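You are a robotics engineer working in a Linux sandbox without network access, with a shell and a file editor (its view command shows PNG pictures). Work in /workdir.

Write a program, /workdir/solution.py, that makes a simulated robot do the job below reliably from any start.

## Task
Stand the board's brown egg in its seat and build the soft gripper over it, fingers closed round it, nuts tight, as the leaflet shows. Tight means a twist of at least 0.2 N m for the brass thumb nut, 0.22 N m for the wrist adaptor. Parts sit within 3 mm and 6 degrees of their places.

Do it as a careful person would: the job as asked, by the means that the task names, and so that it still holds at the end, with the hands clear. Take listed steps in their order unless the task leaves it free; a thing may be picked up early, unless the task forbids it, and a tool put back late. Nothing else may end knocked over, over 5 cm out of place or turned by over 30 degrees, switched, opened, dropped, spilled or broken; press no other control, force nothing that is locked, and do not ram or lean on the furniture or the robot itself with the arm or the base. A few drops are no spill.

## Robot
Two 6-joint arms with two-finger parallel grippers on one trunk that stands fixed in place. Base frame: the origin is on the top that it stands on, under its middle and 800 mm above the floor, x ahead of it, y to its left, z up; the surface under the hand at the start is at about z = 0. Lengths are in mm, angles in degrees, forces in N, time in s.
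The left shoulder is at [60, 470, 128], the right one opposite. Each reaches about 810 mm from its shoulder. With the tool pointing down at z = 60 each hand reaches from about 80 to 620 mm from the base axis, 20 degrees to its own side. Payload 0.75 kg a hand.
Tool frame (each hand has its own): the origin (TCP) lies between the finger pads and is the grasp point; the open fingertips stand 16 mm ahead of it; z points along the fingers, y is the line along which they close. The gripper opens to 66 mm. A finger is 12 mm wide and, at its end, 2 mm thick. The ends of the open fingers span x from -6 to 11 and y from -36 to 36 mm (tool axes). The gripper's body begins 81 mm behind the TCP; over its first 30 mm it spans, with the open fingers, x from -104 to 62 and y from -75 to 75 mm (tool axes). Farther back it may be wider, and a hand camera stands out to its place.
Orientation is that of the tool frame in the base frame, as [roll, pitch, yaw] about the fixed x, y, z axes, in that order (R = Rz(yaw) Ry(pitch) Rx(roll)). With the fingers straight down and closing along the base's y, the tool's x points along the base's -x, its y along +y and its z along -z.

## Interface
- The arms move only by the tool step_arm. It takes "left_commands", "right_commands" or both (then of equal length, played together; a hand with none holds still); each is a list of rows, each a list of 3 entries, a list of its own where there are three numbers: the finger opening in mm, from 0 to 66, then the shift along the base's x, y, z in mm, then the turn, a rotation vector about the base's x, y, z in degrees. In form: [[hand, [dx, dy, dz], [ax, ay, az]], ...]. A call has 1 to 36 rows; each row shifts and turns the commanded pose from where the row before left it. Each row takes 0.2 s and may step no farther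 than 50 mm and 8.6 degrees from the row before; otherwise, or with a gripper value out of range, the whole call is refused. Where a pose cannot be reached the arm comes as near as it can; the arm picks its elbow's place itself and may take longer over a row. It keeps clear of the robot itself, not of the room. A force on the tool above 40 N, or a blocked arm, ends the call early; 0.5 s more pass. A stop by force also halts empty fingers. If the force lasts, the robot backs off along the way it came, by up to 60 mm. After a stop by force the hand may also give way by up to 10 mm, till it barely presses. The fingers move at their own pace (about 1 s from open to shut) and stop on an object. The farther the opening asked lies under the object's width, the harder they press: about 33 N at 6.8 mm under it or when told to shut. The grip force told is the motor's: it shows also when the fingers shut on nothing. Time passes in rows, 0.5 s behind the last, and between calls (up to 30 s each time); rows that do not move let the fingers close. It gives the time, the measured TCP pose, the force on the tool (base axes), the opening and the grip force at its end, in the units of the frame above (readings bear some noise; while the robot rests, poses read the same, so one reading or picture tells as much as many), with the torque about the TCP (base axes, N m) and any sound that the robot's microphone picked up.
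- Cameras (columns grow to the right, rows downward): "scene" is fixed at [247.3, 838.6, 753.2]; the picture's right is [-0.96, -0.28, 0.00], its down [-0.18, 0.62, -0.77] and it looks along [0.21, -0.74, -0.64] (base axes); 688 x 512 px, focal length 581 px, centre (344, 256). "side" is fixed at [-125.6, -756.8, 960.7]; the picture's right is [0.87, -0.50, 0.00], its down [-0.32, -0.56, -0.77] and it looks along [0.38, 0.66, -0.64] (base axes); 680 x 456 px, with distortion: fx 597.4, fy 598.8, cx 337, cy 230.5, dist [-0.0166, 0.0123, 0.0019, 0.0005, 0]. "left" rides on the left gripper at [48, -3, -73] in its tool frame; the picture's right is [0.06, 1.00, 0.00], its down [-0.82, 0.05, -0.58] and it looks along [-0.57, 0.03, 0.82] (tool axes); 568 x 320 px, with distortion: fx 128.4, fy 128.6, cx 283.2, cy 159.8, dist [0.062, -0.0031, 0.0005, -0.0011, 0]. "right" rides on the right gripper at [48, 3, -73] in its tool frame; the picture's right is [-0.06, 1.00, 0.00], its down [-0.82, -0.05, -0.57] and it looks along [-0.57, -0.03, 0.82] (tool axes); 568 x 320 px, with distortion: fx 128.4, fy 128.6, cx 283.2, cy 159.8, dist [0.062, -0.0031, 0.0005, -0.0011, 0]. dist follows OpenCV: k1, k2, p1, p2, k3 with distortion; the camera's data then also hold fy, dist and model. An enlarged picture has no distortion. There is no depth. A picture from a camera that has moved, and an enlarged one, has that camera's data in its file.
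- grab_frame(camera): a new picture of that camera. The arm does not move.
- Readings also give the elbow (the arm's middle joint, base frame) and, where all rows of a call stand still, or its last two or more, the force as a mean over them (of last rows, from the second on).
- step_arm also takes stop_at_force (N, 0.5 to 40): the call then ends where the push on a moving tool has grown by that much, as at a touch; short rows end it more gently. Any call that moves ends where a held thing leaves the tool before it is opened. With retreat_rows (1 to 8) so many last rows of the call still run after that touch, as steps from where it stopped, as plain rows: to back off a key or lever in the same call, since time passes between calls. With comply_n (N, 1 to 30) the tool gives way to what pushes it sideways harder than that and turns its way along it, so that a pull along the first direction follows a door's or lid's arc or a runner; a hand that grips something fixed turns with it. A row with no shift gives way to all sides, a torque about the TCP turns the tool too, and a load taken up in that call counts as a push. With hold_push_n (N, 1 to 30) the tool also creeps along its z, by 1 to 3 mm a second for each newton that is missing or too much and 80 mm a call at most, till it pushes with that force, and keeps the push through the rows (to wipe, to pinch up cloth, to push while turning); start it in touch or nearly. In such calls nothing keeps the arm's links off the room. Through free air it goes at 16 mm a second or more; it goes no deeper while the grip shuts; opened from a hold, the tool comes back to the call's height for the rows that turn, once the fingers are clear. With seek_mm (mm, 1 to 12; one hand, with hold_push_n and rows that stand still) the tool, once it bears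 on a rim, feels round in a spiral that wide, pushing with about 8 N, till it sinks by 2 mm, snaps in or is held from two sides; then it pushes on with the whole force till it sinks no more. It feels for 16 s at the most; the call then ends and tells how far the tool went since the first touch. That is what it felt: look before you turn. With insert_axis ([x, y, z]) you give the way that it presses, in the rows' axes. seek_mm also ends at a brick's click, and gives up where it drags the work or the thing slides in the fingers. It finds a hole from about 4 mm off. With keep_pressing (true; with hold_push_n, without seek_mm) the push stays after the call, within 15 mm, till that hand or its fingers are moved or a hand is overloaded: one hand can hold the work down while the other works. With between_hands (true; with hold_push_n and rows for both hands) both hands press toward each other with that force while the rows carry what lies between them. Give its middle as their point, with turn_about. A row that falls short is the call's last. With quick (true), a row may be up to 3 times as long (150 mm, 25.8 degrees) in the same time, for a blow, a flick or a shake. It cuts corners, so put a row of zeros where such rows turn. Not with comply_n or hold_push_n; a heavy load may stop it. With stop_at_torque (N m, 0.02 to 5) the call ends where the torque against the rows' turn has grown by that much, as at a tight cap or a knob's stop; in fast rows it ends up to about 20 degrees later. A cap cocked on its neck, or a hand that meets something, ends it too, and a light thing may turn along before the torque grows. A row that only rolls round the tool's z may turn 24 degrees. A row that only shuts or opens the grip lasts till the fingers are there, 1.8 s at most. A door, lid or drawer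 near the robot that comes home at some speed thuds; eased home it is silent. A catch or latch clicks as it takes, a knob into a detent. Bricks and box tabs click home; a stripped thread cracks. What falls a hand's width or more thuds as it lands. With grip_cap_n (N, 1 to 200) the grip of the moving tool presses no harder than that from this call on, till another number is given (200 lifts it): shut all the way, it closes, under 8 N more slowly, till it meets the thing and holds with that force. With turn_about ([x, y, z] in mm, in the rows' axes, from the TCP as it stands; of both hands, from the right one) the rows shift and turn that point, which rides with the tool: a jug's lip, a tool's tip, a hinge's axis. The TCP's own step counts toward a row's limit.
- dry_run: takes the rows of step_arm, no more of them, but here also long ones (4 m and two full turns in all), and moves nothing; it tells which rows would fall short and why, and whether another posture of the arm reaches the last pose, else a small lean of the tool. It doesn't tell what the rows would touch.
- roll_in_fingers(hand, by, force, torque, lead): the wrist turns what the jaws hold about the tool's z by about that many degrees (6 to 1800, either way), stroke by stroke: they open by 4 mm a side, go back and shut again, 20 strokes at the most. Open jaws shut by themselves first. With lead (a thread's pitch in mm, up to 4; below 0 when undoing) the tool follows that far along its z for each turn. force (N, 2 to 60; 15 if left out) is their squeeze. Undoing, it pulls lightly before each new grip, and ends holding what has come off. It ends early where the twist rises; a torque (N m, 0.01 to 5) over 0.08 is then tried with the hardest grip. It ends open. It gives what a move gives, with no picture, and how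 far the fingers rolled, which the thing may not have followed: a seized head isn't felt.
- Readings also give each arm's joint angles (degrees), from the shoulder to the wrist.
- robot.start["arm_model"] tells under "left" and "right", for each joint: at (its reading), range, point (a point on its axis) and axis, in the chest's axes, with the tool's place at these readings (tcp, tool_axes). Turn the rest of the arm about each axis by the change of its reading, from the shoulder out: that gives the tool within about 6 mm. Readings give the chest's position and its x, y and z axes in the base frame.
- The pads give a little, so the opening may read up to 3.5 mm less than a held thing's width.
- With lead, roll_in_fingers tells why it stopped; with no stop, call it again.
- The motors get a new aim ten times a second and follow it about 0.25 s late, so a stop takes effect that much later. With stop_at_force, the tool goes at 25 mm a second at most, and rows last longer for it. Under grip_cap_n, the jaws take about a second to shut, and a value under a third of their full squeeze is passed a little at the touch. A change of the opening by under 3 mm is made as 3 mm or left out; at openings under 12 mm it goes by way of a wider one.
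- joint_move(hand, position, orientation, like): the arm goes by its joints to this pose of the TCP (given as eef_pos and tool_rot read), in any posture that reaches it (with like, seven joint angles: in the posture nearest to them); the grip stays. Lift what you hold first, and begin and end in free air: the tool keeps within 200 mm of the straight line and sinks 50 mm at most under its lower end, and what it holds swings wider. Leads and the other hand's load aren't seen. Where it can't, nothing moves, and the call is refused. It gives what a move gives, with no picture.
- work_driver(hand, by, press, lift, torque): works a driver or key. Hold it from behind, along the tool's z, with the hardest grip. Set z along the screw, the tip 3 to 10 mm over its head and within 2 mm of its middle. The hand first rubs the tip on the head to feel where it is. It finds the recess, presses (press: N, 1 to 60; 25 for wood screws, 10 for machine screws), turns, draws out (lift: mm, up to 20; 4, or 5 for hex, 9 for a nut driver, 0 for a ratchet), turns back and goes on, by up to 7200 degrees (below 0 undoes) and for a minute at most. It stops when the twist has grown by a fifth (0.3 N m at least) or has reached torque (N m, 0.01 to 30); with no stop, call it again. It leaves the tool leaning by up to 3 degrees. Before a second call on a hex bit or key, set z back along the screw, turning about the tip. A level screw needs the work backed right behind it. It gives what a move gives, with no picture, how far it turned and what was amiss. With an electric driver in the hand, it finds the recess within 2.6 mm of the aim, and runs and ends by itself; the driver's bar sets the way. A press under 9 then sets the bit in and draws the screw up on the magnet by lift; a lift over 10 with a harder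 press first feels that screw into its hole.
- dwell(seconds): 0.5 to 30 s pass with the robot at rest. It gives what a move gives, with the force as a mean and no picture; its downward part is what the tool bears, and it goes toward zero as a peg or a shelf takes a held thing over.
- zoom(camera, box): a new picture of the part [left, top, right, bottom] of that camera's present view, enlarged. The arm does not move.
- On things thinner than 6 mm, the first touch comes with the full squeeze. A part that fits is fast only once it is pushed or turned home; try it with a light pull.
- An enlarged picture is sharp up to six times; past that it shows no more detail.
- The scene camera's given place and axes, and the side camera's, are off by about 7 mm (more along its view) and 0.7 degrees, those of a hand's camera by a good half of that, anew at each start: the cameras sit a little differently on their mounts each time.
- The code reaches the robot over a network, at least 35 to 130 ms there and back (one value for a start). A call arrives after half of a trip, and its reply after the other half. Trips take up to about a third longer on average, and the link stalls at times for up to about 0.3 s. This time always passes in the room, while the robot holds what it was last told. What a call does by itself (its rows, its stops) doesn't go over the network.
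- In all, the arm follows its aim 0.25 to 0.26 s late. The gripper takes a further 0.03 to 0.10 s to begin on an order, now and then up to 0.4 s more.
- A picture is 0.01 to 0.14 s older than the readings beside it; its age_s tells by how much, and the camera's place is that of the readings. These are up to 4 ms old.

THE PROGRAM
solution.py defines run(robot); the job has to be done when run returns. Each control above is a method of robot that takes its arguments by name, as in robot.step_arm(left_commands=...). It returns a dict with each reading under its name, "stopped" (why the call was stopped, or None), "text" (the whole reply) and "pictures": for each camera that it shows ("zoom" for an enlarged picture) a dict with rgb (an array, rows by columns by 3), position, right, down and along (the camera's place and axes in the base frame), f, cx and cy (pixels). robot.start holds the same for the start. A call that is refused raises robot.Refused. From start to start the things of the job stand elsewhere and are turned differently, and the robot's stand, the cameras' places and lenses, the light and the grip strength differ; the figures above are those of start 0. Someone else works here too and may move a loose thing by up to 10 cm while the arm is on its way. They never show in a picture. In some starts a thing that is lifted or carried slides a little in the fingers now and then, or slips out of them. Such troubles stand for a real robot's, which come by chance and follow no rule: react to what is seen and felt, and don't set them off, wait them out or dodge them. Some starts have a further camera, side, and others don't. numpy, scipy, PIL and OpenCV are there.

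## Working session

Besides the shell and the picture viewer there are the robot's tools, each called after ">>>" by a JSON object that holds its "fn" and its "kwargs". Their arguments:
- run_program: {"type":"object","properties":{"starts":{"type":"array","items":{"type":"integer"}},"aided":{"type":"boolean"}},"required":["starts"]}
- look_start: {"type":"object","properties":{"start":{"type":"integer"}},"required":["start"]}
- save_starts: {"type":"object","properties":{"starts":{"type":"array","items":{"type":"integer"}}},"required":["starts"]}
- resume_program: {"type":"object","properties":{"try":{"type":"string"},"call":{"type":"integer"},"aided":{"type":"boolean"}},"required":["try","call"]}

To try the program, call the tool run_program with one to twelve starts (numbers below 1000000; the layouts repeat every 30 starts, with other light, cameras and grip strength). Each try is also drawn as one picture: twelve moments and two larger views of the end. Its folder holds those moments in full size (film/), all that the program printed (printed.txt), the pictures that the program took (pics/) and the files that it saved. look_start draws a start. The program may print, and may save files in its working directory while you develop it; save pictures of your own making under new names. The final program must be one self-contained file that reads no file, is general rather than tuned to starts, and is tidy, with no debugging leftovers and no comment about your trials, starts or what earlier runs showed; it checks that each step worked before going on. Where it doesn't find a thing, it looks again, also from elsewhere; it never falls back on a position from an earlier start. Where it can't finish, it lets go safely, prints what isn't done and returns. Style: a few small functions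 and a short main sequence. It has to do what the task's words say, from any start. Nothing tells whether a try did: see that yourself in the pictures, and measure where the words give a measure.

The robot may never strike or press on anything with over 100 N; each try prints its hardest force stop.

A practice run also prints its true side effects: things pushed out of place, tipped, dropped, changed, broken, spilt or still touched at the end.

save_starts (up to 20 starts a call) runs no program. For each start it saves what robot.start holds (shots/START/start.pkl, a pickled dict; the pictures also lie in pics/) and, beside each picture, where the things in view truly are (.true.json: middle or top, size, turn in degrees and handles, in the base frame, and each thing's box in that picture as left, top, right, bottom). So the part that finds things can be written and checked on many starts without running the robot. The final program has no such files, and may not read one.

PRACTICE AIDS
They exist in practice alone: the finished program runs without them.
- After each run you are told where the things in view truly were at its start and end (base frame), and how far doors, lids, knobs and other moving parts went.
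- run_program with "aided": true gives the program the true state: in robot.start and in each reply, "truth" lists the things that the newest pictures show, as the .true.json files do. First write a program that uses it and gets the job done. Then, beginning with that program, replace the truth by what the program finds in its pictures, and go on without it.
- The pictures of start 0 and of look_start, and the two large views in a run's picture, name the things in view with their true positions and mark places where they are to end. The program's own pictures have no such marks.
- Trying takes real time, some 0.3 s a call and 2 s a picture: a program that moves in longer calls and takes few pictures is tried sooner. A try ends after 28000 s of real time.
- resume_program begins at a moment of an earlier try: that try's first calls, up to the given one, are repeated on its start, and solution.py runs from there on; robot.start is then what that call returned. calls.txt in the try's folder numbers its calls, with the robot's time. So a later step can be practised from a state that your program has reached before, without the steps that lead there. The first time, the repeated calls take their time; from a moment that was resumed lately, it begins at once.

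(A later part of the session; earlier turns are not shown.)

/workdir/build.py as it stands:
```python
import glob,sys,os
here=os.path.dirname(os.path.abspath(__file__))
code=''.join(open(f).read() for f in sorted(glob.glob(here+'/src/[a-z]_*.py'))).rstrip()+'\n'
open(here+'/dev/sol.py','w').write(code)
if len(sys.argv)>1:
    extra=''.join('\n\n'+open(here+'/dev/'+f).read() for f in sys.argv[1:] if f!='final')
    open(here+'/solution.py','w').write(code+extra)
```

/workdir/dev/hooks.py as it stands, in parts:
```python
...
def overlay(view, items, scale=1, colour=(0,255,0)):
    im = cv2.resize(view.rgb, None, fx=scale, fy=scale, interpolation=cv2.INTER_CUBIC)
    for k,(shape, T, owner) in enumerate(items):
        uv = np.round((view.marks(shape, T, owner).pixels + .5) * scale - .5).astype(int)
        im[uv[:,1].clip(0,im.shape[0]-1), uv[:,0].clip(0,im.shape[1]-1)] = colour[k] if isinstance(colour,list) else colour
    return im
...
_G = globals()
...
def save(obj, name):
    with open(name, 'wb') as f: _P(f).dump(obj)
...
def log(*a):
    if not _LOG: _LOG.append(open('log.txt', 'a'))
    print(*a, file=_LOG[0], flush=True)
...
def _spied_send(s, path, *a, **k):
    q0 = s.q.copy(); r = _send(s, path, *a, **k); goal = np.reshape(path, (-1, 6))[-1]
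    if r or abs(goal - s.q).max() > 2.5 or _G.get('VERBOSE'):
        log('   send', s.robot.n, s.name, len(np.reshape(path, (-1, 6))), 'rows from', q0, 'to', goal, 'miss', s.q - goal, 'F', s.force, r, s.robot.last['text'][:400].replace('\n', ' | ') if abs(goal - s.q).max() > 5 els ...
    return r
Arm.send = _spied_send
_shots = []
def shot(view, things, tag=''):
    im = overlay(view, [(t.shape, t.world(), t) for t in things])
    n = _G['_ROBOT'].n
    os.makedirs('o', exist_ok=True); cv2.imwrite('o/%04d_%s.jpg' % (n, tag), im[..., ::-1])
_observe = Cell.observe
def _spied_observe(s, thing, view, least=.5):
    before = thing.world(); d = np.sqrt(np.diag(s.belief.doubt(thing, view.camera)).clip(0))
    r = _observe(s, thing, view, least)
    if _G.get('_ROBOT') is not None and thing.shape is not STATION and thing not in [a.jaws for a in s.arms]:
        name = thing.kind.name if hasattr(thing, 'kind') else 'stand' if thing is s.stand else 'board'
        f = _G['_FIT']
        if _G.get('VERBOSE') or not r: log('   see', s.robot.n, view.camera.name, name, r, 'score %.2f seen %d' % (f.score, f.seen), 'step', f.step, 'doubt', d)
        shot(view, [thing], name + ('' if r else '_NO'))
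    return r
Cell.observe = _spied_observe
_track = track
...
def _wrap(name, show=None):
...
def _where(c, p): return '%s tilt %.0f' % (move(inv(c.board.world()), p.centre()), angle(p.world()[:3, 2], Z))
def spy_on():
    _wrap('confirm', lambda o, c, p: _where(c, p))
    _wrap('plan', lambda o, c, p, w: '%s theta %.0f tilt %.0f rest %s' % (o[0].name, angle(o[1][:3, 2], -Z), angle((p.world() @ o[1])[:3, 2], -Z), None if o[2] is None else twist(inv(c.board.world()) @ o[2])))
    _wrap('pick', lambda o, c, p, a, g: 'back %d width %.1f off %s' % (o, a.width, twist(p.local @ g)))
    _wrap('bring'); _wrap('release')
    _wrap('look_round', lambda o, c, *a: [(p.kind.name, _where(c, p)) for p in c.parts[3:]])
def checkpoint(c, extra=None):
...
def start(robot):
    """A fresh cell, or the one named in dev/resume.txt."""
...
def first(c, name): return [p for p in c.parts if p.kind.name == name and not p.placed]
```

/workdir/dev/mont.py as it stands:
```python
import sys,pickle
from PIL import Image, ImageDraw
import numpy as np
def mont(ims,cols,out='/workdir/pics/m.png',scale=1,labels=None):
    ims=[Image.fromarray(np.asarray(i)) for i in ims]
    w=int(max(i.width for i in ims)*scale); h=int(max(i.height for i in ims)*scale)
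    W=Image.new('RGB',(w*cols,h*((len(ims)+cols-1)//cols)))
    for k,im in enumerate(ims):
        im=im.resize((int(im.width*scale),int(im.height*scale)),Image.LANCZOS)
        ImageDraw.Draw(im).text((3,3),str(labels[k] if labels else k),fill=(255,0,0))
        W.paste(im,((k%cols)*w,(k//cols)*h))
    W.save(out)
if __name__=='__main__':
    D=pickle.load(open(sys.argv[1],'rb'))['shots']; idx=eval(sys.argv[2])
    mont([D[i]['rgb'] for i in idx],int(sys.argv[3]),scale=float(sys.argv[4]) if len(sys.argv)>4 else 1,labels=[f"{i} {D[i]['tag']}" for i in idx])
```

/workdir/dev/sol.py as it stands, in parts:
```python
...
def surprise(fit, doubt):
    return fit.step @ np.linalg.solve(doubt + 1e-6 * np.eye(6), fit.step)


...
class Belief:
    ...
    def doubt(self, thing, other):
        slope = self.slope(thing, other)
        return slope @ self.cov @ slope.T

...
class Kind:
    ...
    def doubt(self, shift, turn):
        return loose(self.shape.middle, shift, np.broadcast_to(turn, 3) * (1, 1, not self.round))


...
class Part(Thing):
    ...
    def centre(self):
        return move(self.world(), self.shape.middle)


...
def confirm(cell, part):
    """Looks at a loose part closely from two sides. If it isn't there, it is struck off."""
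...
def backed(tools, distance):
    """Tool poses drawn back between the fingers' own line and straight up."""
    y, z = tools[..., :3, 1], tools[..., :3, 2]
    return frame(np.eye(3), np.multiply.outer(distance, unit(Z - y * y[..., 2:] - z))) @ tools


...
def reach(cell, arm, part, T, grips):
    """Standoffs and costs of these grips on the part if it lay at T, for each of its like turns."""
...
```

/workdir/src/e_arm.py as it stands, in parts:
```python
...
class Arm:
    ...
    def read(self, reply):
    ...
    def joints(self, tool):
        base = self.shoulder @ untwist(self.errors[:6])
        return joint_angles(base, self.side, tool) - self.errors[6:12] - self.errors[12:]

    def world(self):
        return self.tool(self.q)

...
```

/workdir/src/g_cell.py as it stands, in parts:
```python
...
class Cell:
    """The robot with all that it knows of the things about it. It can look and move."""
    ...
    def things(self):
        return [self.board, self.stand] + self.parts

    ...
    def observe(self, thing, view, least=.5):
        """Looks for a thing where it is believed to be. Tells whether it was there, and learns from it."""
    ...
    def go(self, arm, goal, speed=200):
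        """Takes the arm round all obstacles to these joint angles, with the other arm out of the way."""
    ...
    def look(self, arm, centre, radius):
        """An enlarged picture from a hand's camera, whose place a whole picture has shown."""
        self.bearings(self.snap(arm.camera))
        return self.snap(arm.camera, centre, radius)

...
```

>>> {"fn": "run_program", "kwargs": {"starts": [16]}}

```text
start 16: the program crashed; ended at 112 s after 54 calls; force stops 0; side effects: none; picture: runs/023_start16/film.png
truly, at the start (base frame, mm): egg seat middle [258.0, 254.0, 37.0], turned 134.0 degrees; test egg middle [217.0, 111.0, 51.0], turned -9.0 degrees; gripper palm middle [398.0, 250.0, 52.0], turned -90.0 degrees; bellows finger middle [407.0, -94.0, 109.0], turned 0.0 degrees; seal ring middle [463.0, -95.0, 23.0], turned -53.0 degrees; bellows finger middle [407.0, -150.0, 109.0], turned 0.0 degrees; seal ring middle [154.0, -240.0, 7.0], turned 41.0 degrees; bellows finger middle [407.0, -206.0, 109.0], turned 0.0 degrees; seal ring middle [357.0, -219.0, 28.0], turned -179.0 degrees; air manifold middle [212.0, -110.0, 29.0], turned -5.0 degrees; brass thumb nut middle [196.0, 343.0, 30.0], turned -177.0 degrees; brass thumb nut middle [445.0, 94.0, 30.0], turned -130.0 degrees; brass thumb nut middle [430.0, -24.0, 30.0], turned -4.0 degrees; wrist adaptor middle [254.0, -203.0, 45.0], turned -31.0 degrees; inlet coupling middle [379.0, 348.0, 31.0], turned -110.0 degrees; trial stand middle [326.0, 50.0, 110.0], turned -90.0 degrees
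truly, at the end (base frame, mm): egg seat middle [258.0, 254.0, 37.0], turned 134.0 degrees; test egg middle [217.0, 111.0, 51.0], turned -9.0 degrees; gripper palm middle [398.0, 250.0, 52.0], turned -90.0 degrees; bellows finger middle [407.0, -94.0, 109.0], turned 0.0 degrees; seal ring middle [463.0, -95.0, 23.0], turned -53.0 degrees; bellows finger middle [407.0, -150.0, 109.0], turned 0.0 degrees; seal ring middle [154.0, -240.0, 7.0], turned 41.0 degrees; bellows finger middle [407.0, -206.0, 109.0], turned 0.0 degrees; seal ring middle [357.0, -219.0, 28.0], turned -179.0 degrees; air manifold middle [212.0, -110.0, 29.0], turned -5.0 degrees; brass thumb nut middle [196.0, 343.0, 30.0], turned -177.0 degrees; brass thumb nut middle [445.0, 94.0, 30.0], turned -130.0 degrees; brass thumb nut middle [430.0, -24.0, 30.0], turned -4.0 degrees; wrist adaptor middle [254.0, -203.0, 45.0], turned -31.0 degrees; inlet coupling middle [379.0, 348.0, 31.0], turned -110.0 degrees; egg middle [249.0, 408.0, 34.0], turned -167.0 degrees
truly, parts that move: left soft finger upper link turns from 0 (shut) to 40 (open) degrees: -0.1 at the start, -0.1 to -0.1 on the way, -0.1 at the end
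Traceback (most recent call last):
  File "solution.py", line 1650, in run
    arm, way = fetch(c, seat, c.stand, along(Z, [27, 12]))
               ~~~~~^^^^^^^^^^^^^^^^^^^^^^^^^^^^^^^^^^^^^^
  File "solution.py", line 1501, in fetch
    withdraw(arm, pick(cell, part, arm, grip))
                  ~~~~^^^^^^^^^^^^^^^^^^^^^^^
  File "solution.py", line 1616, in g
    try: out = f(*a, **k)
               ~^^^^^^^^^
  File "solution.py", line 1420, in pick
    raise Setback(f'the {kind.name} is not where it was')
SOL.Setback: the seat is not where it was
```

```bash
cd /workdir/runs/023_start16; cut -c1-260 log.txt; tail -5 printed.txt; ls o
```

```text
   send 1 left 12 rows from [ 51.6  16.3  62.4  -0.  102.6  51.3] to [ -8. -30.  95.   0.  95.   0.] miss [-1.7  0.3 -2.   1.9  1.1 -1.1] F [ 3.5 -0.9  5. ] None 
   send 2 right 10 rows from [49.6  2.2 81.4  0.  97.5 49.3] to [ -8. -30.  95.   0.  95.   0.] miss [-2.  -0.4 -0.8  2.1  0.7 -1.8] F [3.7 0.6 4.4] None 
   send 3 left 16 rows from [ -9.7 -29.7  93.    1.9  96.1  -1.1] to [-38.2 -15.  106.3  29.5 110.2  56.8] miss [ 0.4  0.8 -0.3 -0.7  0.1  0.3] F [ 0.9 -0.3  1.9] None 
   send 6 left 11 rows from [-38.  -14.2 106.   28.9 110.4  57.1] to [ 37.1 -15.8 107.   30.3  68.2 120.8] miss [ 0.8  0.1 -0.2 -1.5  0.1  1.1] F [ 4.7 -1.7  1.9] None 
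   send 9 left 6 rows from [ 37.9 -15.7 106.8  28.8  68.3 122. ] to [ 56.8   8.2  79.8  21.3  62.4 141.9] miss [-0.   0.8 -0.1 -0.3  0.1  0.1] F [-3.2  6.9 -3.7] None 
   send 12 left 14 rows from [ 56.8   9.   79.6  20.9  62.5 142. ] to [ 64.7  19.7  51.4 -25.4 109.1  86.3] miss [-0.7  1.6 -3.7  1.5  2.4 -2. ] F [-5.2  8.9 -7.2] None 
   send 15 left 9 rows from [ 63.9  21.4  47.6 -23.8 111.6  84.3] to [ 80.1   4.4  65.8  -4.4 115.7  63.7] miss [ 0.5  0.1 -0.7  0.5  0.3  0.9] F [ 2.2 -7.9  5.5] None 
   send 18 left 19 rows from [ 80.5   4.6  65.   -3.8 116.   64.5] to [ 43.1  29.7  47.3  26.   78.  133.3] miss [ 0.2  1.3 -1.5 -1.7  1.3  0.9] F [-8.9  8.2 -4.2] None 
   send 21 left 8 rows from [ 43.4  31.   45.5  24.3  79.3 134.4] to [ 23.2  16.5  51.9  15.4 108.4 133.9] miss [-0.4  0.8 -1.6  0.6  0.9  0.3] F [ 9.4 -4.2  6.2] None 
   send 24 left 7 rows from [ 22.8  17.3  50.3  16.1 109.3 134.2] to [ 21.7  30.1  44.9  29.7  87.  161.1] miss [ 0.2 -0.1 -0.  -1.4  0.2  0.4] F [-11.3   4.4  -4.9] None 
   send 27 left 10 rows from [ 22.   29.9  44.9  28.2  87.3 161.5] to [ 37.9   9.2  60.9  11.9 113.6 132.8] miss [-0.9  0.6 -1.7  1.5  1.2 -0.1] F [ 6.5 -4.7  3.7] None 
   send 30 left 9 rows from [ 37.1   9.8  59.2  13.4 115.  132.7] to [ 68.1  -5.7  85.1 -20.6 114.5 121.8] miss [ 0.3  0.1 -0.8  0.4  0.1 -0.6] F [ 2.8 -4.7  3.3] None 
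   send 33 left 20 rows from [ 68.5  -5.6  84.2 -20.2 114.7 121.2] to [ 93.6 -10.5  90.2 -13.2  80.2  33.5] miss [-0.2  0.1  0.2  1.   0.6 -0.1] F [-0.3 -6.3  3.6] None 
   send 36 left 15 rows from [ 93.4 -10.3  90.3 -12.2  80.8  33.4] to [ -8. -30.  95.   0.  95.   0.] miss [-1.   0.2 -1.   1.1  0.8 -1. ] F [ 4.2 -0.2  3. ] None 
   send 37 right 12 rows from [-10.  -30.4  94.2   2.1  95.7  -1.8] to [ -5.5   9.8  65.8  22.1  92.5 -64.3] miss [-0.3  1.1 -0.4  0.5  0.2  0.3] F [-6.8  0.7 -3.8] None 
look_round calls 2-39 t 64 cpu 41.7 [('palm', '[ 73.6 199.9   9.9] tilt 0'), ('manifold', '[ -96.3 -146.2    9.8] tilt 1'), ('egg', '[-64.  357.9  14.3] tilt 88'), ('egg', '[-93.5  62.3  25.9] tilt 176'), ('seat', '[-53.3 203.8  17.8] tilt 3'), ('adaptor', '[ 
CHECKPOINT 39
   send 40 right 12 rows from [ -5.8  10.9  65.4  22.6  92.7 -64.1] to [ -8. -30.  95.   0.  95.   0.] miss [ 1.6  0.6 -2.1 -1.5  2.   0.3] F [ 3.9 -0.5  4.7] None 
   send 41 left 9 rows from [ -9.  -29.8  94.    1.1  95.8  -1. ] to [ 17.  -14.4 122.3  25.5  73.6   3.3] miss [-0.  -0.4  0.8 -0.6 -0.4  0.9] F [1.1 2.1 3.3] None 
   send 44 left 12 rows from [ 16.9 -14.6 123.   25.   73.3   4.2] to [ 53.2   9.   91.2 -10.6  99.6  95.1] miss [ 0.4  1.  -0.8 -0.7  0.5 -0.7] F [-3.5  6.7 -2.6] None 
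   see 46 left seat True score 0.63 seen 287 step [-1.5 -1.7 -3.  -0.6 -0.9  0. ] doubt [2.6 2.6 2.5 2.5 2.5 0.1]
confirm seat calls 39-46 t 103 cpu 1.5 [-52.5 203.2  16.6] tilt 3
plan seat calls 46-46 t 103 cpu 0.2 left theta 70 tilt 69 rest None
   send 47 left 17 rows from [ 53.7  10.   90.2 -11.4 100.2  94.4] to [ 89.4  16.1 126.6 -57.3  89.8 146.2] miss [ 0.2 -0.6  1.1 -0.4 -0.1 -0.3] F [ 1.  -1.4  3.3] None 
   see 49 left seat True score 0.56 seen 239 step [-0.4 -0.2  1.4  1.3  1.7 -0. ] doubt [0.4 0.6 0.6 0.5 0.5 0.1]
   see 54 left seat False score 0.32 seen 150 step [-0.2  0.6 -0.2  0.6  0.4 -0. ] doubt [0.5 0.7 0.5 0.4 0.4 0.1]
pick seat calls 46-54 SETBACK the seat is not where it was
    try: out = f(*a, **k)
               ~^^^^^^^^^
  File "solution.py", line 1420, in pick
    raise Setback(f'the {kind.name} is not where it was')
SOL.Setback: the seat is not where it was
0046_seat.jpg
0049_seat.jpg
0054_seat_NO.jpg
```

```bash
cd /workdir/dev; cat > mo.py <<'E'
import sys,glob
from mont import mont
from PIL import Image
f=sorted(glob.glob('/workdir/runs/%s*/o/*.jpg'%sys.argv[1]))
if len(sys.argv)>2: f=[x for x in f if eval(sys.argv[2],{'n':int(x.split('/')[-1][:4]),'s':x})]
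f=f[-24:]
cols=3 if len(f)<=6 else 4
mont([Image.open(x).convert('RGB') for x in f],cols,scale=.9 if cols==3 else .68,labels=[x.split('/')[-1][:-4] for x in f])
E
python3 mo.py 023; grep look_round ../runs/023_start16/log.txt
```

```text
look_round calls 2-39 t 64 cpu 41.7 [('palm', '[ 73.6 199.9   9.9] tilt 0'), ('manifold', '[ -96.3 -146.2    9.8] tilt 1'), ('egg', '[-64.  357.9  14.3] tilt 88'), ('egg', '[-93.5  62.3  25.9] tilt 176'), ('seat', '[-53.3 203.8  17.8] tilt 3'), ('adaptor', '[ -53.7 -250.9   16.2] tilt 178'), ('coupling', '[ 151.6 -145.4   -3. ] tilt 30'), ('nut', '[-116.5  291.8   10.9] tilt 2'), ('nut', '[-111.   303.3   -7.1] tilt 33'), ('nut', '[122.2 -71.4  15.3] tilt 9'), ('ring', '[  49.2 -268.1    6. ] tilt 175'), ('ring', '[-156.  -289.6  -15.7] tilt 85'), ('ring', '[ 72.4 299.1   4.3] tilt 91')]
```

View /workdir/pics/m.png

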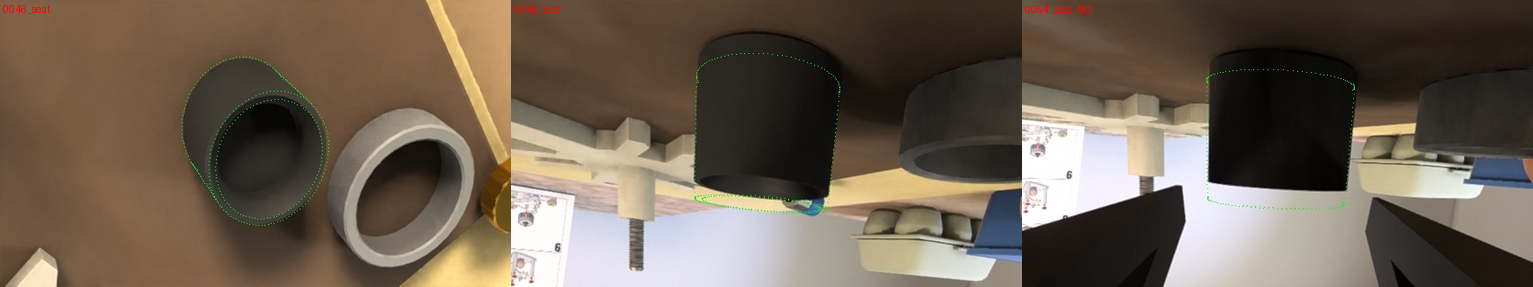

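```bash
cd /workdir; export OMP_NUM_THREADS=1; python3 - <<'E'
p='dev/hooks.py'; s=open(p).read()
a=s.index("_shots = []"); b=s.index("Cell.observe = _spied_observe")
s=s[:a]+'''def shot(view, things, tag=''):
    im = overlay(view, [(t.shape, t.world(), t) for t in things], colour=[(255,0,255)] * (len(things) - 1) + [(0,255,0)])
    n = _G['_ROBOT'].n
    os.makedirs('o', exist_ok=True); cv2.imwrite('o/%04d_%s.jpg' % (n, tag), im[..., ::-1])
_observe = Cell.observe
def _spied_observe(s, thing, view, least=.5):
    D = s.belief.doubt(thing, view.camera); d = np.sqrt(np.diag(D).clip(0))
    r = _observe(s, thing, view, least)
    if _G.get('_ROBOT') is not None:
        name = thing.kind.name if hasattr(thing, 'kind') else 'stand' if thing is s.stand else 'board' if thing is s.board else 'station' if thing is s.station else 'jaws'
        f = _G['_FIT']; minor = name in ('station', 'jaws')
        if _G.get('VERBOSE', 0) > minor or not r and not minor: log('   see', s.robot.n, view.camera.name, name, r, 'score %.2f seen %d sur %.0f' % (f.score, f.seen, surprise(f, D)), 'step', f.step, 'doubt', d)
        if not minor or _G.get('VERBOSE', 0) > 1 and name == 'station': shot(view, [t for t in s.things() if t is not thing and name != 'station' and _G.get('VERBOSE')] + [thing], name + ('' if r else '_NO'))
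    return r
'''+s[b:]
s=s.replace("if r or abs(goal - s.q).max() > 2.5 or _G.get('VERBOSE'):","if r or abs(goal - s.q).max() > 4.5 or _G.get('VERBOSE', 0) > 2:")
s=s.replace("_wrap('look_round', lambda o, c, *a: [(p.kind.name, _where(c, p)) for p in c.parts[3:]])","_wrap('look_round', lambda o, c, *a: '; '.join(p.kind.name + ' ' + _where(c, p) for p in c.parts[3:] if not p.placed))")
s+='''
_snap = Cell.snap
def _spied_snap(s, camera, centre=None, radius=None):
    v = _snap(s, camera, centre, radius)
    if _G.get('RECORD') is not None:
        RECORD.append(dict(n=s.robot.n, camera=camera.name, view=v, q=[a.q.copy() for a in s.arms], width=[a.width for a in s.arms], whole=centre is None))
    return v
Cell.snap = _spied_snap
'''
open(p,'w').write(s)
E
cat > dev/r_exp.py <<'E'
VERBOSE = 2
RECORD = []
def run(robot):
    c, _ = start(robot)
    rng = np.random.default_rng(1)
    for name in ('seat', 'nut', 'ring', 'adaptor'):
        for part in first(c, name)[:1]:
            try:
                confirm(c, part)
            except Setback: continue
            for arm in c.arms:
                backs, costs = reach(c, arm, part, part.world(), part.kind.grips)
                idx = np.argwhere(costs < 4)
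                for i, j in idx[rng.permutation(len(idx))[:4]]:
                    arm.opening = part.kind.gape
                    c.go(arm, arm.joints(backed(part.world() @ part.kind.symmetry[i] @ part.kind.grips[j], backs[i, j] + 15)))
                    log('q', arm.q)
                    c.observe(part, c.look(arm, part.centre(), part.shape.radius + 14))
    save((c, RECORD), 'rec.pkl')
E
python3 build.py hooks.py r_exp.py
```

```text
(no output)
```

>>> {"fn": "run_program", "kwargs": {"starts": [16,19]}}

```text
start 16: the program ran to its end; ended at 227 s after 127 calls; force stops 0; side effects: none; picture: runs/024_start16/film.png
truly, at the start (base frame, mm): egg seat middle [258.0, 254.0, 37.0], turned 134.0 degrees; test egg middle [217.0, 111.0, 51.0], turned -9.0 degrees; gripper palm middle [398.0, 250.0, 52.0], turned -90.0 degrees; bellows finger middle [407.0, -94.0, 109.0], turned 0.0 degrees; seal ring middle [463.0, -95.0, 23.0], turned -53.0 degrees; bellows finger middle [407.0, -150.0, 109.0], turned 0.0 degrees; seal ring middle [154.0, -240.0, 7.0], turned 41.0 degrees; bellows finger middle [407.0, -206.0, 109.0], turned 0.0 degrees; seal ring middle [357.0, -219.0, 28.0], turned -179.0 degrees; air manifold middle [212.0, -110.0, 29.0], turned -5.0 degrees; brass thumb nut middle [196.0, 343.0, 30.0], turned -177.0 degrees; brass thumb nut middle [445.0, 94.0, 30.0], turned -130.0 degrees; brass thumb nut middle [430.0, -24.0, 30.0], turned -4.0 degrees; wrist adaptor middle [254.0, -203.0, 45.0], turned -31.0 degrees; inlet coupling middle [379.0, 348.0, 31.0], turned -110.0 degrees; trial stand middle [326.0, 50.0, 110.0], turned -90.0 degrees
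truly, at the end (base frame, mm): egg seat middle [258.0, 254.0, 37.0], turned 134.0 degrees; test egg middle [217.0, 111.0, 51.0], turned -9.0 degrees; gripper palm middle [398.0, 250.0, 52.0], turned -90.0 degrees; bellows finger middle [407.0, -94.0, 109.0], turned 0.0 degrees; seal ring middle [463.0, -95.0, 23.0], turned -53.0 degrees; bellows finger middle [407.0, -150.0, 109.0], turned 0.0 degrees; seal ring middle [154.0, -240.0, 7.0], turned 41.0 degrees; bellows finger middle [407.0, -206.0, 109.0], turned 0.0 degrees; seal ring middle [357.0, -219.0, 28.0], turned -179.0 degrees; air manifold middle [212.0, -110.0, 29.0], turned -5.0 degrees; brass thumb nut middle [196.0, 343.0, 30.0], turned -177.0 degrees; brass thumb nut middle [445.0, 94.0, 30.0], turned -130.0 degrees; brass thumb nut middle [430.0, -24.0, 30.0], turned -4.0 degrees; wrist adaptor middle [254.0, -203.0, 45.0], turned -31.0 degrees; inlet coupling middle [379.0, 348.0, 31.0], turned -110.0 degrees; gripper kit board middle [325.0, 50.0, 79.0], turned -90.0 degrees
truly, parts that move: left soft finger upper link turns from 0 (shut) to 40 (open) degrees: -0.1 at the start, -0.1 to -0.1 on the way, -0.1 at the end

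start 19: the program ran to its end; ended at 248 s after 127 calls; force stops 0; side effects: none; picture: runs/024_start19/film.png
truly, at the start (base frame, mm): egg seat middle [489.0, 38.0, 37.0], turned 1.0 degrees; test egg middle [280.0, 208.0, 53.0], turned -90.0 degrees; gripper palm middle [469.0, 190.0, 52.0], turned 34.0 degrees; bellows finger middle [457.0, -194.0, 109.0], turned 0.0 degrees; seal ring middle [257.0, -161.0, 28.0], turned -40.0 degrees; bellows finger middle [457.0, -250.0, 109.0], turned 0.0 degrees; seal ring middle [255.0, -37.0, 28.0], turned -141.0 degrees; bellows finger middle [457.0, -306.0, 109.0], turned 0.0 degrees; seal ring middle [502.0, -93.0, 28.0], turned -103.0 degrees; air manifold middle [271.0, -261.0, 29.0], turned -154.0 degrees; brass thumb nut middle [252.0, 49.0, 30.0], turned -58.0 degrees; brass thumb nut middle [340.0, 174.0, 30.0], turned 71.0 degrees; brass thumb nut middle [252.0, -90.0, 30.0], turned -40.0 degrees; wrist adaptor middle [484.0, -390.0, 26.0], turned 0.0 degrees; inlet coupling middle [343.0, 216.0, 31.0], turned -130.0 degrees; trial stand middle [376.0, -50.0, 110.0], turned -90.0 degrees
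truly, at the end (base frame, mm): egg seat middle [489.0, 38.0, 37.0], turned 1.0 degrees; test egg middle [280.0, 208.0, 53.0], turned -90.0 degrees; gripper palm middle [469.0, 190.0, 52.0], turned 34.0 degrees; bellows finger middle [457.0, -194.0, 109.0], turned 0.0 degrees; seal ring middle [257.0, -161.0, 28.0], turned -40.0 degrees; bellows finger middle [457.0, -250.0, 109.0], turned 0.0 degrees; seal ring middle [255.0, -37.0, 28.0], turned -141.0 degrees; bellows finger middle [457.0, -306.0, 109.0], turned 0.0 degrees; seal ring middle [502.0, -93.0, 28.0], turned -103.0 degrees; air manifold middle [271.0, -261.0, 29.0], turned -154.0 degrees; brass thumb nut middle [252.0, 49.0, 30.0], turned -58.0 degrees; brass thumb nut middle [340.0, 174.0, 30.0], turned 71.0 degrees; brass thumb nut middle [252.0, -90.0, 30.0], turned -40.0 degrees; wrist adaptor middle [484.0, -390.0, 26.0], turned 0.0 degrees; inlet coupling middle [343.0, 216.0, 31.0], turned -130.0 degrees; brown mushroom middle [430.0, -509.0, 24.0], turned -89.0 degrees
```

```bash
cd /workdir/runs/024_start16; grep -v jaws log.txt | cut -c1-170 | head -120
```

```text
   see 0 scene station True score 0.82 seen 749 sur 0 step [-4.3 -3.8 -0.8 -0.  -0.  -0.1] doubt [22.5 20.6 15.   0.8  0.8  2.2]
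   see 0 side station True score 0.82 seen 804 sur 1 step [ 3.2  3.   1.7 -0.1 -0.3  0.3] doubt [18.  18.6 15.7  0.8  0.8  1. ]
   see 0 left station False score 0.61 seen 692 sur 3 step [ 0.3 14.4  2.   1.1 -1.  -3.5] doubt [22.  21.  10.5  2.7  2.6  2.7]
   see 0 right station True score 0.72 seen 478 sur 2 step [-11.2   9.7   4.8   1.2  -0.7   2.2] doubt [25.1 21.4 15.8  2.7  2.6  2.7]
   see 4 left station True score 0.85 seen 248 sur 5 step [-28.7   1.5 -16.9   0.9  -1.2  -4. ] doubt [30.7 18.9 25.8  2.5  2.9  2.5]
   see 5 left station False score 0.66 seen 455 sur 24 step [ 0.9 -2.6 -1.1 -0.3 -0.1 -0.1] doubt [0.6 0.8 1.8 0.3 0.2 0.1]
   see 7 left station True score 0.79 seen 470 sur 16 step [-0.6  6.   4.4  0.5  0.2 -0.1] doubt [7.  5.  4.8 0.6 0.6 0.2]
   see 8 left station True score 0.76 seen 595 sur 2 step [ 0.2  0.1 -0.  -0.  -0.   0. ] doubt [0.2 0.3 0.4 0.1 0.1 0.1]
   see 10 left station True score 0.79 seen 533 sur 3 step [ 1.   1.7 -0.8  0.2  0.1  0. ] doubt [1.9 1.5 1.5 0.2 0.2 0.2]
   see 11 left station True score 0.77 seen 461 sur 8 step [ 0.2 -0.1  0.3  0.  -0.   0. ] doubt [0.2 0.2 0.2 0.  0.1 0. ]
   see 13 left station True score 0.79 seen 443 sur 8 step [-3.5  1.9 -0.5  0.3  0.5 -0.3] doubt [1.7 1.5 1.1 0.2 0.2 0.4]
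   see 14 left station True score 0.80 seen 436 sur 6 step [-0.2 -0.1 -0.2 -0.1  0.1 -0. ] doubt [0.2 0.2 0.3 0.1 0.1 0. ]
   see 16 left station True score 0.80 seen 417 sur 4 step [-0.4  2.7 -1.3  0.4  0.  -0.1] doubt [1.5 1.8 1.1 0.2 0.2 0.2]
   see 17 left station True score 0.72 seen 561 sur 9 step [ 0.6  0.  -0.4  0.  -0.1  0.1] doubt [0.3 0.3 0.4 0.1 0.1 0.1]
   see 19 left station True score 0.77 seen 529 sur 1 step [ 0.3  0.2  0.4 -0.  -0.1 -0.2] doubt [1.3 1.2 0.9 0.2 0.2 0.2]
   see 20 left station True score 0.74 seen 571 sur 9 step [-0.1  0.   0.5 -0.   0.1  0.1] doubt [0.2 0.2 0.2 0.  0.  0. ]
   see 22 left station True score 0.82 seen 363 sur 1 step [-0.  -0.2  0.8 -0.1 -0.   0. ] doubt [1.6 1.2 1.  0.1 0.2 0.2]
   see 23 left station True score 0.81 seen 499 sur 5 step [-0.2 -0.4  0.  -0.1 -0.  -0. ] doubt [0.2 0.3 0.4 0.1 0.1 0.1]
   see 25 left station True score 0.77 seen 385 sur 3 step [ 0.8  0.5  0.4  0.1 -0.1  0.1] doubt [1.3 1.2 1.  0.1 0.2 0.2]
   see 26 left station True score 0.78 seen 481 sur 8 step [ 0.1  0.   0.8 -0.  -0.  -0. ] doubt [0.2 0.3 0.3 0.1 0.1 0.1]
   see 28 left station True score 0.81 seen 295 sur 1 step [-0.1 -0.1 -0.6  0.   0.1  0. ] doubt [1.4 1.2 0.9 0.2 0.2 0.2]
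   see 29 left station True score 0.79 seen 342 sur 8 step [-0.4 -0.4 -0.3  0.  -0.   0. ] doubt [0.2 0.3 0.4 0.1 0.  0.1]
   see 31 left station True score 0.84 seen 246 sur 1 step [-0.9  0.2 -0.9  0.1  0.1 -0. ] doubt [1.5 1.3 1.1 0.2 0.2 0.2]
   see 32 left station True score 0.80 seen 380 sur 7 step [ 0.1 -0.6 -0.5 -0.1  0.1 -0. ] doubt [0.5 0.5 0.6 0.1 0.  0.1]
   see 34 left station True score 0.77 seen 401 sur 4 step [-1.6  1.8 -1.7  0.3  0.1 -0.1] doubt [1.3 1.6 1.2 0.2 0.2 0.2]
   see 35 left station True score 0.76 seen 518 sur 11 step [ 0.5  0.2  0.5 -0.   0.   0.1] doubt [0.4 0.3 0.4 0.1 0.1 0.1]
   see 38 right station True score 0.80 seen 358 sur 2 step [ 2.2 -4.5 -1.6 -0.1 -0.6 -0.2] doubt [4.8 4.6 5.  0.5 0.6 0.3]
   see 39 right station True score 0.77 seen 357 sur 19 step [-0.9  2.1 -1.4 -0.1 -0.  -0. ] doubt [0.5 0.7 1.  0.1 0.1 0.1]
look_round calls 2-39 t 60 cpu 35.4 palm [ 74.  199.8   8.4] tilt 0; manifold [ -97.4 -151.3    5. ] tilt 0; egg [-63.4 357.1  13.9] tilt 88; egg [-93.1  61.5  26. ] tilt
CHECKPOINT 39
   see 42 left station True score 0.80 seen 591 sur 10 step [-1.4  1.1  0.3  0.1  0.2 -0.1] doubt [1.5 0.9 1.2 0.2 0.2 0.2]
   see 45 left station True score 0.87 seen 181 sur 1 step [-0.3  0.4 -0.8  0.1  0.1 -0. ] doubt [1.1 1.  0.9 0.2 0.2 0.2]
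   see 46 left seat True score 0.62 seen 286 sur 1 step [-1.8  2.2  0.3 -0.4 -0.6  0. ] doubt [2.6 2.6 2.5 2.5 2.5 0.1]
confirm seat calls 39-46 t 100 cpu 1.5 [-52.5 203.3  16. ] tilt 3
q [ 78.4  -4.6 127.2 -41.4  74.2 121.6]
   see 48 left station True score 0.80 seen 337 sur 3 step [-0.8 -0.7  0.2  0.   0.1 -0.1] doubt [0.9 1.1 1.1 0.2 0.1 0.2]
   see 49 left seat True score 0.67 seen 295 sur 29 step [ 0.3  1.3 -1.1  2.6 -0.3 -0. ] doubt [0.3 0.4 0.5 0.5 0.5 0. ]
q [ 48.3  -9.2 122.2  -2.2  67.3 149.7]
   see 51 left station True score 0.86 seen 188 sur 3 step [ 0.3 -0.  -0.5  0.  -0.  -0. ] doubt [1.  0.9 1.1 0.2 0.1 0.2]
   see 52 left seat True score 0.62 seen 279 sur 38 step [ 0.  -0.2  1.4  1.4  1.   0.1] doubt [0.3 0.4 0.4 0.4 0.4 0.1]
q [  66.9  -23.9  140.8  -32.3   49.2 -114. ]
   see 55 left station True score 0.81 seen 345 sur 1 step [ 0.3 -0.4  0.7  0.  -0.1 -0.1] doubt [0.8 1.  1.3 0.2 0.1 0.2]
   see 56 left seat True score 0.68 seen 241 sur 7 step [-0.1  0.5  0.2  0.1  0.4 -0. ] doubt [0.2 0.2 0.3 0.3 0.3 0. ]
q [ 47.6  -7.3 119.   -2.6  70.2  59.3]
   see 59 left station True score 0.84 seen 338 sur 1 step [-0.9 -0.1 -0.1 -0.   0.1 -0.1] doubt [1.  0.9 1.1 0.2 0.1 0.2]
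   see 60 left seat True score 0.67 seen 280 sur 9 step [-0.2  0.2  0.5  0.6  0.   0. ] doubt [0.2 0.2 0.3 0.3 0.3 0. ]
   see 62 left station True score 0.84 seen 337 sur 0 step [-0.5  0.  -0.3  0.   0.  -0.1] doubt [1.2 0.9 1.2 0.1 0.1 0.2]
   see 65 left station True score 0.80 seen 163 sur 14 step [ 0.9 -0.1  2.  -0.1 -0.   0.1] doubt [1.5 0.7 1.2 0.2 0.2 0.2]
   see 66 left nut True score 0.81 seen 173 sur 2 step [-2.1 -2.8 -0.3 -1.6 -0.4  0. ] doubt [2.5 2.5 2.5 2.5 2.5 0.1]
confirm nut calls 60-66 t 135 cpu 1.8 [-117.5  291.6    3.4] tilt 3
q [ 25.1 -26.1 140.1  12.2  71.5  61.7]
   see 68 left station True score 0.85 seen 197 sur 2 step [-0.3 -0.3 -0.4 -0.   0.1 -0. ] doubt [1.3 0.7 1.2 0.1 0.2 0.2]
   see 69 left nut True score 0.76 seen 187 sur 31 step [ 3.3  1.4  2.7 -0.1 -1.2 -0.1] doubt [0.6 0.4 0.8 0.8 0.8 0.1]
q [  40.1  -29.   140.8    1.6   69.  -130. ]
   see 72 left station True score 0.78 seen 253 sur 4 step [ 0.4 -0.1 -0.2  0.1 -0.1 -0.1] doubt [1.2 0.8 1.3 0.1 0.2 0.2]
   see 73 left nut True score 0.76 seen 204 sur 3 step [-0.   0.3 -0.2  0.8 -0.2  0. ] doubt [0.3 0.2 0.4 0.6 0.6 0. ]
q [ 47.9  -0.6 121.6  -5.9  89.7 -15.2]
   see 75 left station True score 0.86 seen 171 sur 2 step [-0.5  0.2 -0.4  0.1  0.  -0.2] doubt [1.  0.8 1.  0.2 0.2 0.2]
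   see 76 left nut True score 0.78 seen 186 sur 4 step [-0.1  0.4 -0.1  0.6 -0.1 -0. ] doubt [0.3 0.2 0.4 0.5 0.5 0.1]
q [   2.3  -28.8  147.3   30.9   73.9 -118.6]
   see 78 left station True score 0.77 seen 196 sur 3 step [ 0.3 -0.  -0.3 -0.   0.2  0.1] doubt [1.5 0.6 1.2 0.1 0.2 0.2]
   see 79 left nut True score 0.76 seen 208 sur 7 step [ 0.4 -0.5  0.3 -0.4  0.   0.1] doubt [0.3 0.3 0.4 0.4 0.4 0.1]
   see 82 right station True score 0.83 seen 242 sur 3 step [-0.4  0.9 -0.  -0.1  0.2 -0.1] doubt [1.5 1.2 1.5 0.2 0.2 0.2]
   see 85 right station True score 0.77 seen 315 sur 4 step [-0.8 -0.  -1.1  0.   0.2 -0.1] doubt [1.3 1.1 1.2 0.2 0.2 0.2]
   see 86 right ring True score 0.77 seen 112 sur 0 step [ 0.2  0.3 -1.  -0.3  0.3 -0. ] doubt [2.5 2.5 2.5 2.5 2.5 0. ]
confirm ring calls 79-86 t 168 cpu 1.7 [ 152.4 -145.3    1.2] tilt 138
q [ 27.3  50.9  42.3  32.8  94.1 -18. ]
   see 88 right station True score 0.79 seen 172 sur 1 step [ 0.3  0.6  0.3  0.1 -0.  -0.1] doubt [1.2 1.  1.1 0.2 0.2 0.2]
   see 89 right ring True score 0.78 seen 127 sur 7 step [ 0.1 -1.3  0.3  0.3 -0.5  0.1] doubt [0.9 0.6 0.9 1.2 1.2 0.1]
q [29.9 49.2 37.2 24.6 98.2 -1.5]
   see 91 right station True score 0.78 seen 267 sur 5 step [-0.7  0.9 -0.4  0.   0.2 -0. ] doubt [1.1 0.9 1.  0.2 0.2 0.2]
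   see 92 right ring True score 0.76 seen 111 sur 3 step [-0.1 -0.3 -0.1  0.2 -0.2 -0. ] doubt [0.4 0.2 0.4 0.9 0.9 0. ]
q [ 27.9  49.2  45.4  32.2  92.2 -18.9]
   see 94 right station True score 0.78 seen 139 sur 0 step [ 0.   0.1  0.4  0.1 -0.   0. ] doubt [1.  0.9 1.  0.2 0.2 0.2]
   see 95 right ring True score 0.76 seen 128 sur 4 step [ 0.3 -1.  -0.  -0.1 -0.3  0.1] doubt [0.3 0.5 0.4 0.8 0.8 0.1]
   see 97 right station True score 0.80 seen 317 sur 6 step [ 1.5 -1.1 -0.5 -0.  -0.2 -0.1] doubt [1.2 1.  1.2 0.2 0.2 0.2]
   see 100 right station True score 0.84 seen 227 sur 2 step [ 1.   0.1  0.7  0.1 -0.3 -0.2] doubt [1.1 1.2 1.4 0.2 0.2 0.2]
   see 101 right adaptor True score 0.77 seen 307 sur 0 step [ 0.6 -0.3 -0.5 -0.4 -0.6  0. ] doubt [2.6 2.6 2.6 2.5 2.5 0.1]
confirm adaptor calls 95-101 t 185 cpu 1.7 [ -56.  -253.7   16. ] tilt 1
q [73.6 43.8 56.6  0.  41.1 -6.3]
   see 104 left station True score 0.73 seen 68 sur 2 step [ 0.8  0.5 -0.3  0.1 -0.1 -0. ] doubt [0.9 0.8 0.8 0.2 0.2 0.1]
   see 105 left adaptor True score 0.75 seen 310 sur 2 step [-0.7 -0.1  0.4 -0.   0.3 -0. ] doubt [0.5 0.6 0.8 0.4 0.4 0.1]
q [ 85.8  42.2  70.4 -72.3  37.8  84.7]
   see 107 left station True score 0.81 seen 114 sur 0 step [ 0.   0.5 -0.2  0.1  0.   0. ] doubt [0.8 0.8 1.  0.2 0.2 0.2]
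   see 108 left adaptor True score 0.68 seen 258 sur 8 step [-0.4  0.5 -0.4  0.4  0.4 -0. ] doubt [0.3 0.3 0.5 0.3 0.3 0.1]
q [ 78.3  44.7  51.2 -17.4  47.7  21.6]
   see 110 left station True score 0.79 seen 62 sur 1 step [-0.6  0.5 -0.6  0.1  0.1  0. ] doubt [0.9 0.8 0.8 0.2 0.2 0.1]
   see 111 left adaptor True score 0.70 seen 320 sur 19 step [ 1.1 -0.3  0.5 -0.1 -0.3  0. ] doubt [0.4 0.5 0.5 0.3 0.3 0.1]
q [ 73.2  37.   72.8   5.2  20.8 -11.3]
   see 113 left station True score 0.68 seen 61 sur 0 step [-0.3  0.4 -0.4  0.1  0.1  0. ] doubt [0.8 0.7 0.8 0.2 0.2 0.1]
   see 114 left adaptor True score 0.74 seen 304 sur 3 step [ 0.4  0.2  0.5 -0.   0.   0. ] doubt [0.3 0.4 0.5 0.2 0.2 0.1]
q [ 61.7  -1.6 115.5 -11.5  67.   93.9]
   see 117 right station True score 0.76 seen 166 sur 5 step [-0.5  2.1  2.1  0.3  0.   0.1] doubt [1.2 1.1 1.4 0.2 0.2 0.2]
   see 118 right adaptor True score 0.68 seen 329 sur 2 step [ 0.2  0.   0.1 -0.   0.1 -0. ] doubt [0.3 0.3 0.4 0.2 0.2 0.1]
q [ 66.6   6.3 105.4 -16.9  80.5 128.8]
   see 120 right station True score 0.84 seen 93 sur 2 step [ 0.7  0.6  0.5  0.1 -0.1 -0. ] doubt [1.1 1.  1.3 0.2 0.2 0.2]
   see 121 right adaptor True score 0.76 seen 337 sur 8 step [ 0.2  0.3 -0.2 -0.3 -0.3 -0.1] doubt [0.3 0.4 0.6 0.2 0.2 0.1]
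q [ 51.3   5.7 100.2   4.9  83.6  18.9]
   see 123 right station True score 0.81 seen 158 sur 1 step [ 0.6 -0.2 -0.1 -0.  -0.1 -0. ] doubt [1.2 1.  1.2 0.2 0.2 0.2]
   see 124 right adaptor True score 0.74 seen 283 sur 11 step [-0.7  0.4  0.3 -0.  -0.  -0.1] doubt [0.3 0.3 0.3 0.2 0.2 0.1]
q [ 58.6   5.  105.   -6.5  79.6 147.9]
   see 126 right station True score 0.85 seen 134 sur 3 step [ 0.5  1.3  1.1  0.2 -0.1  0.1] doubt [1.1 1.  1.3 0.2 0.2 0.2]
   see 127 right adaptor True score 0.78 seen 329 sur 7 step [-0.1 -0.1  0.1 -0.3  0.3 -0. ] doubt [0.5 0.6 0.6 0.2 0.2 0.1]
```

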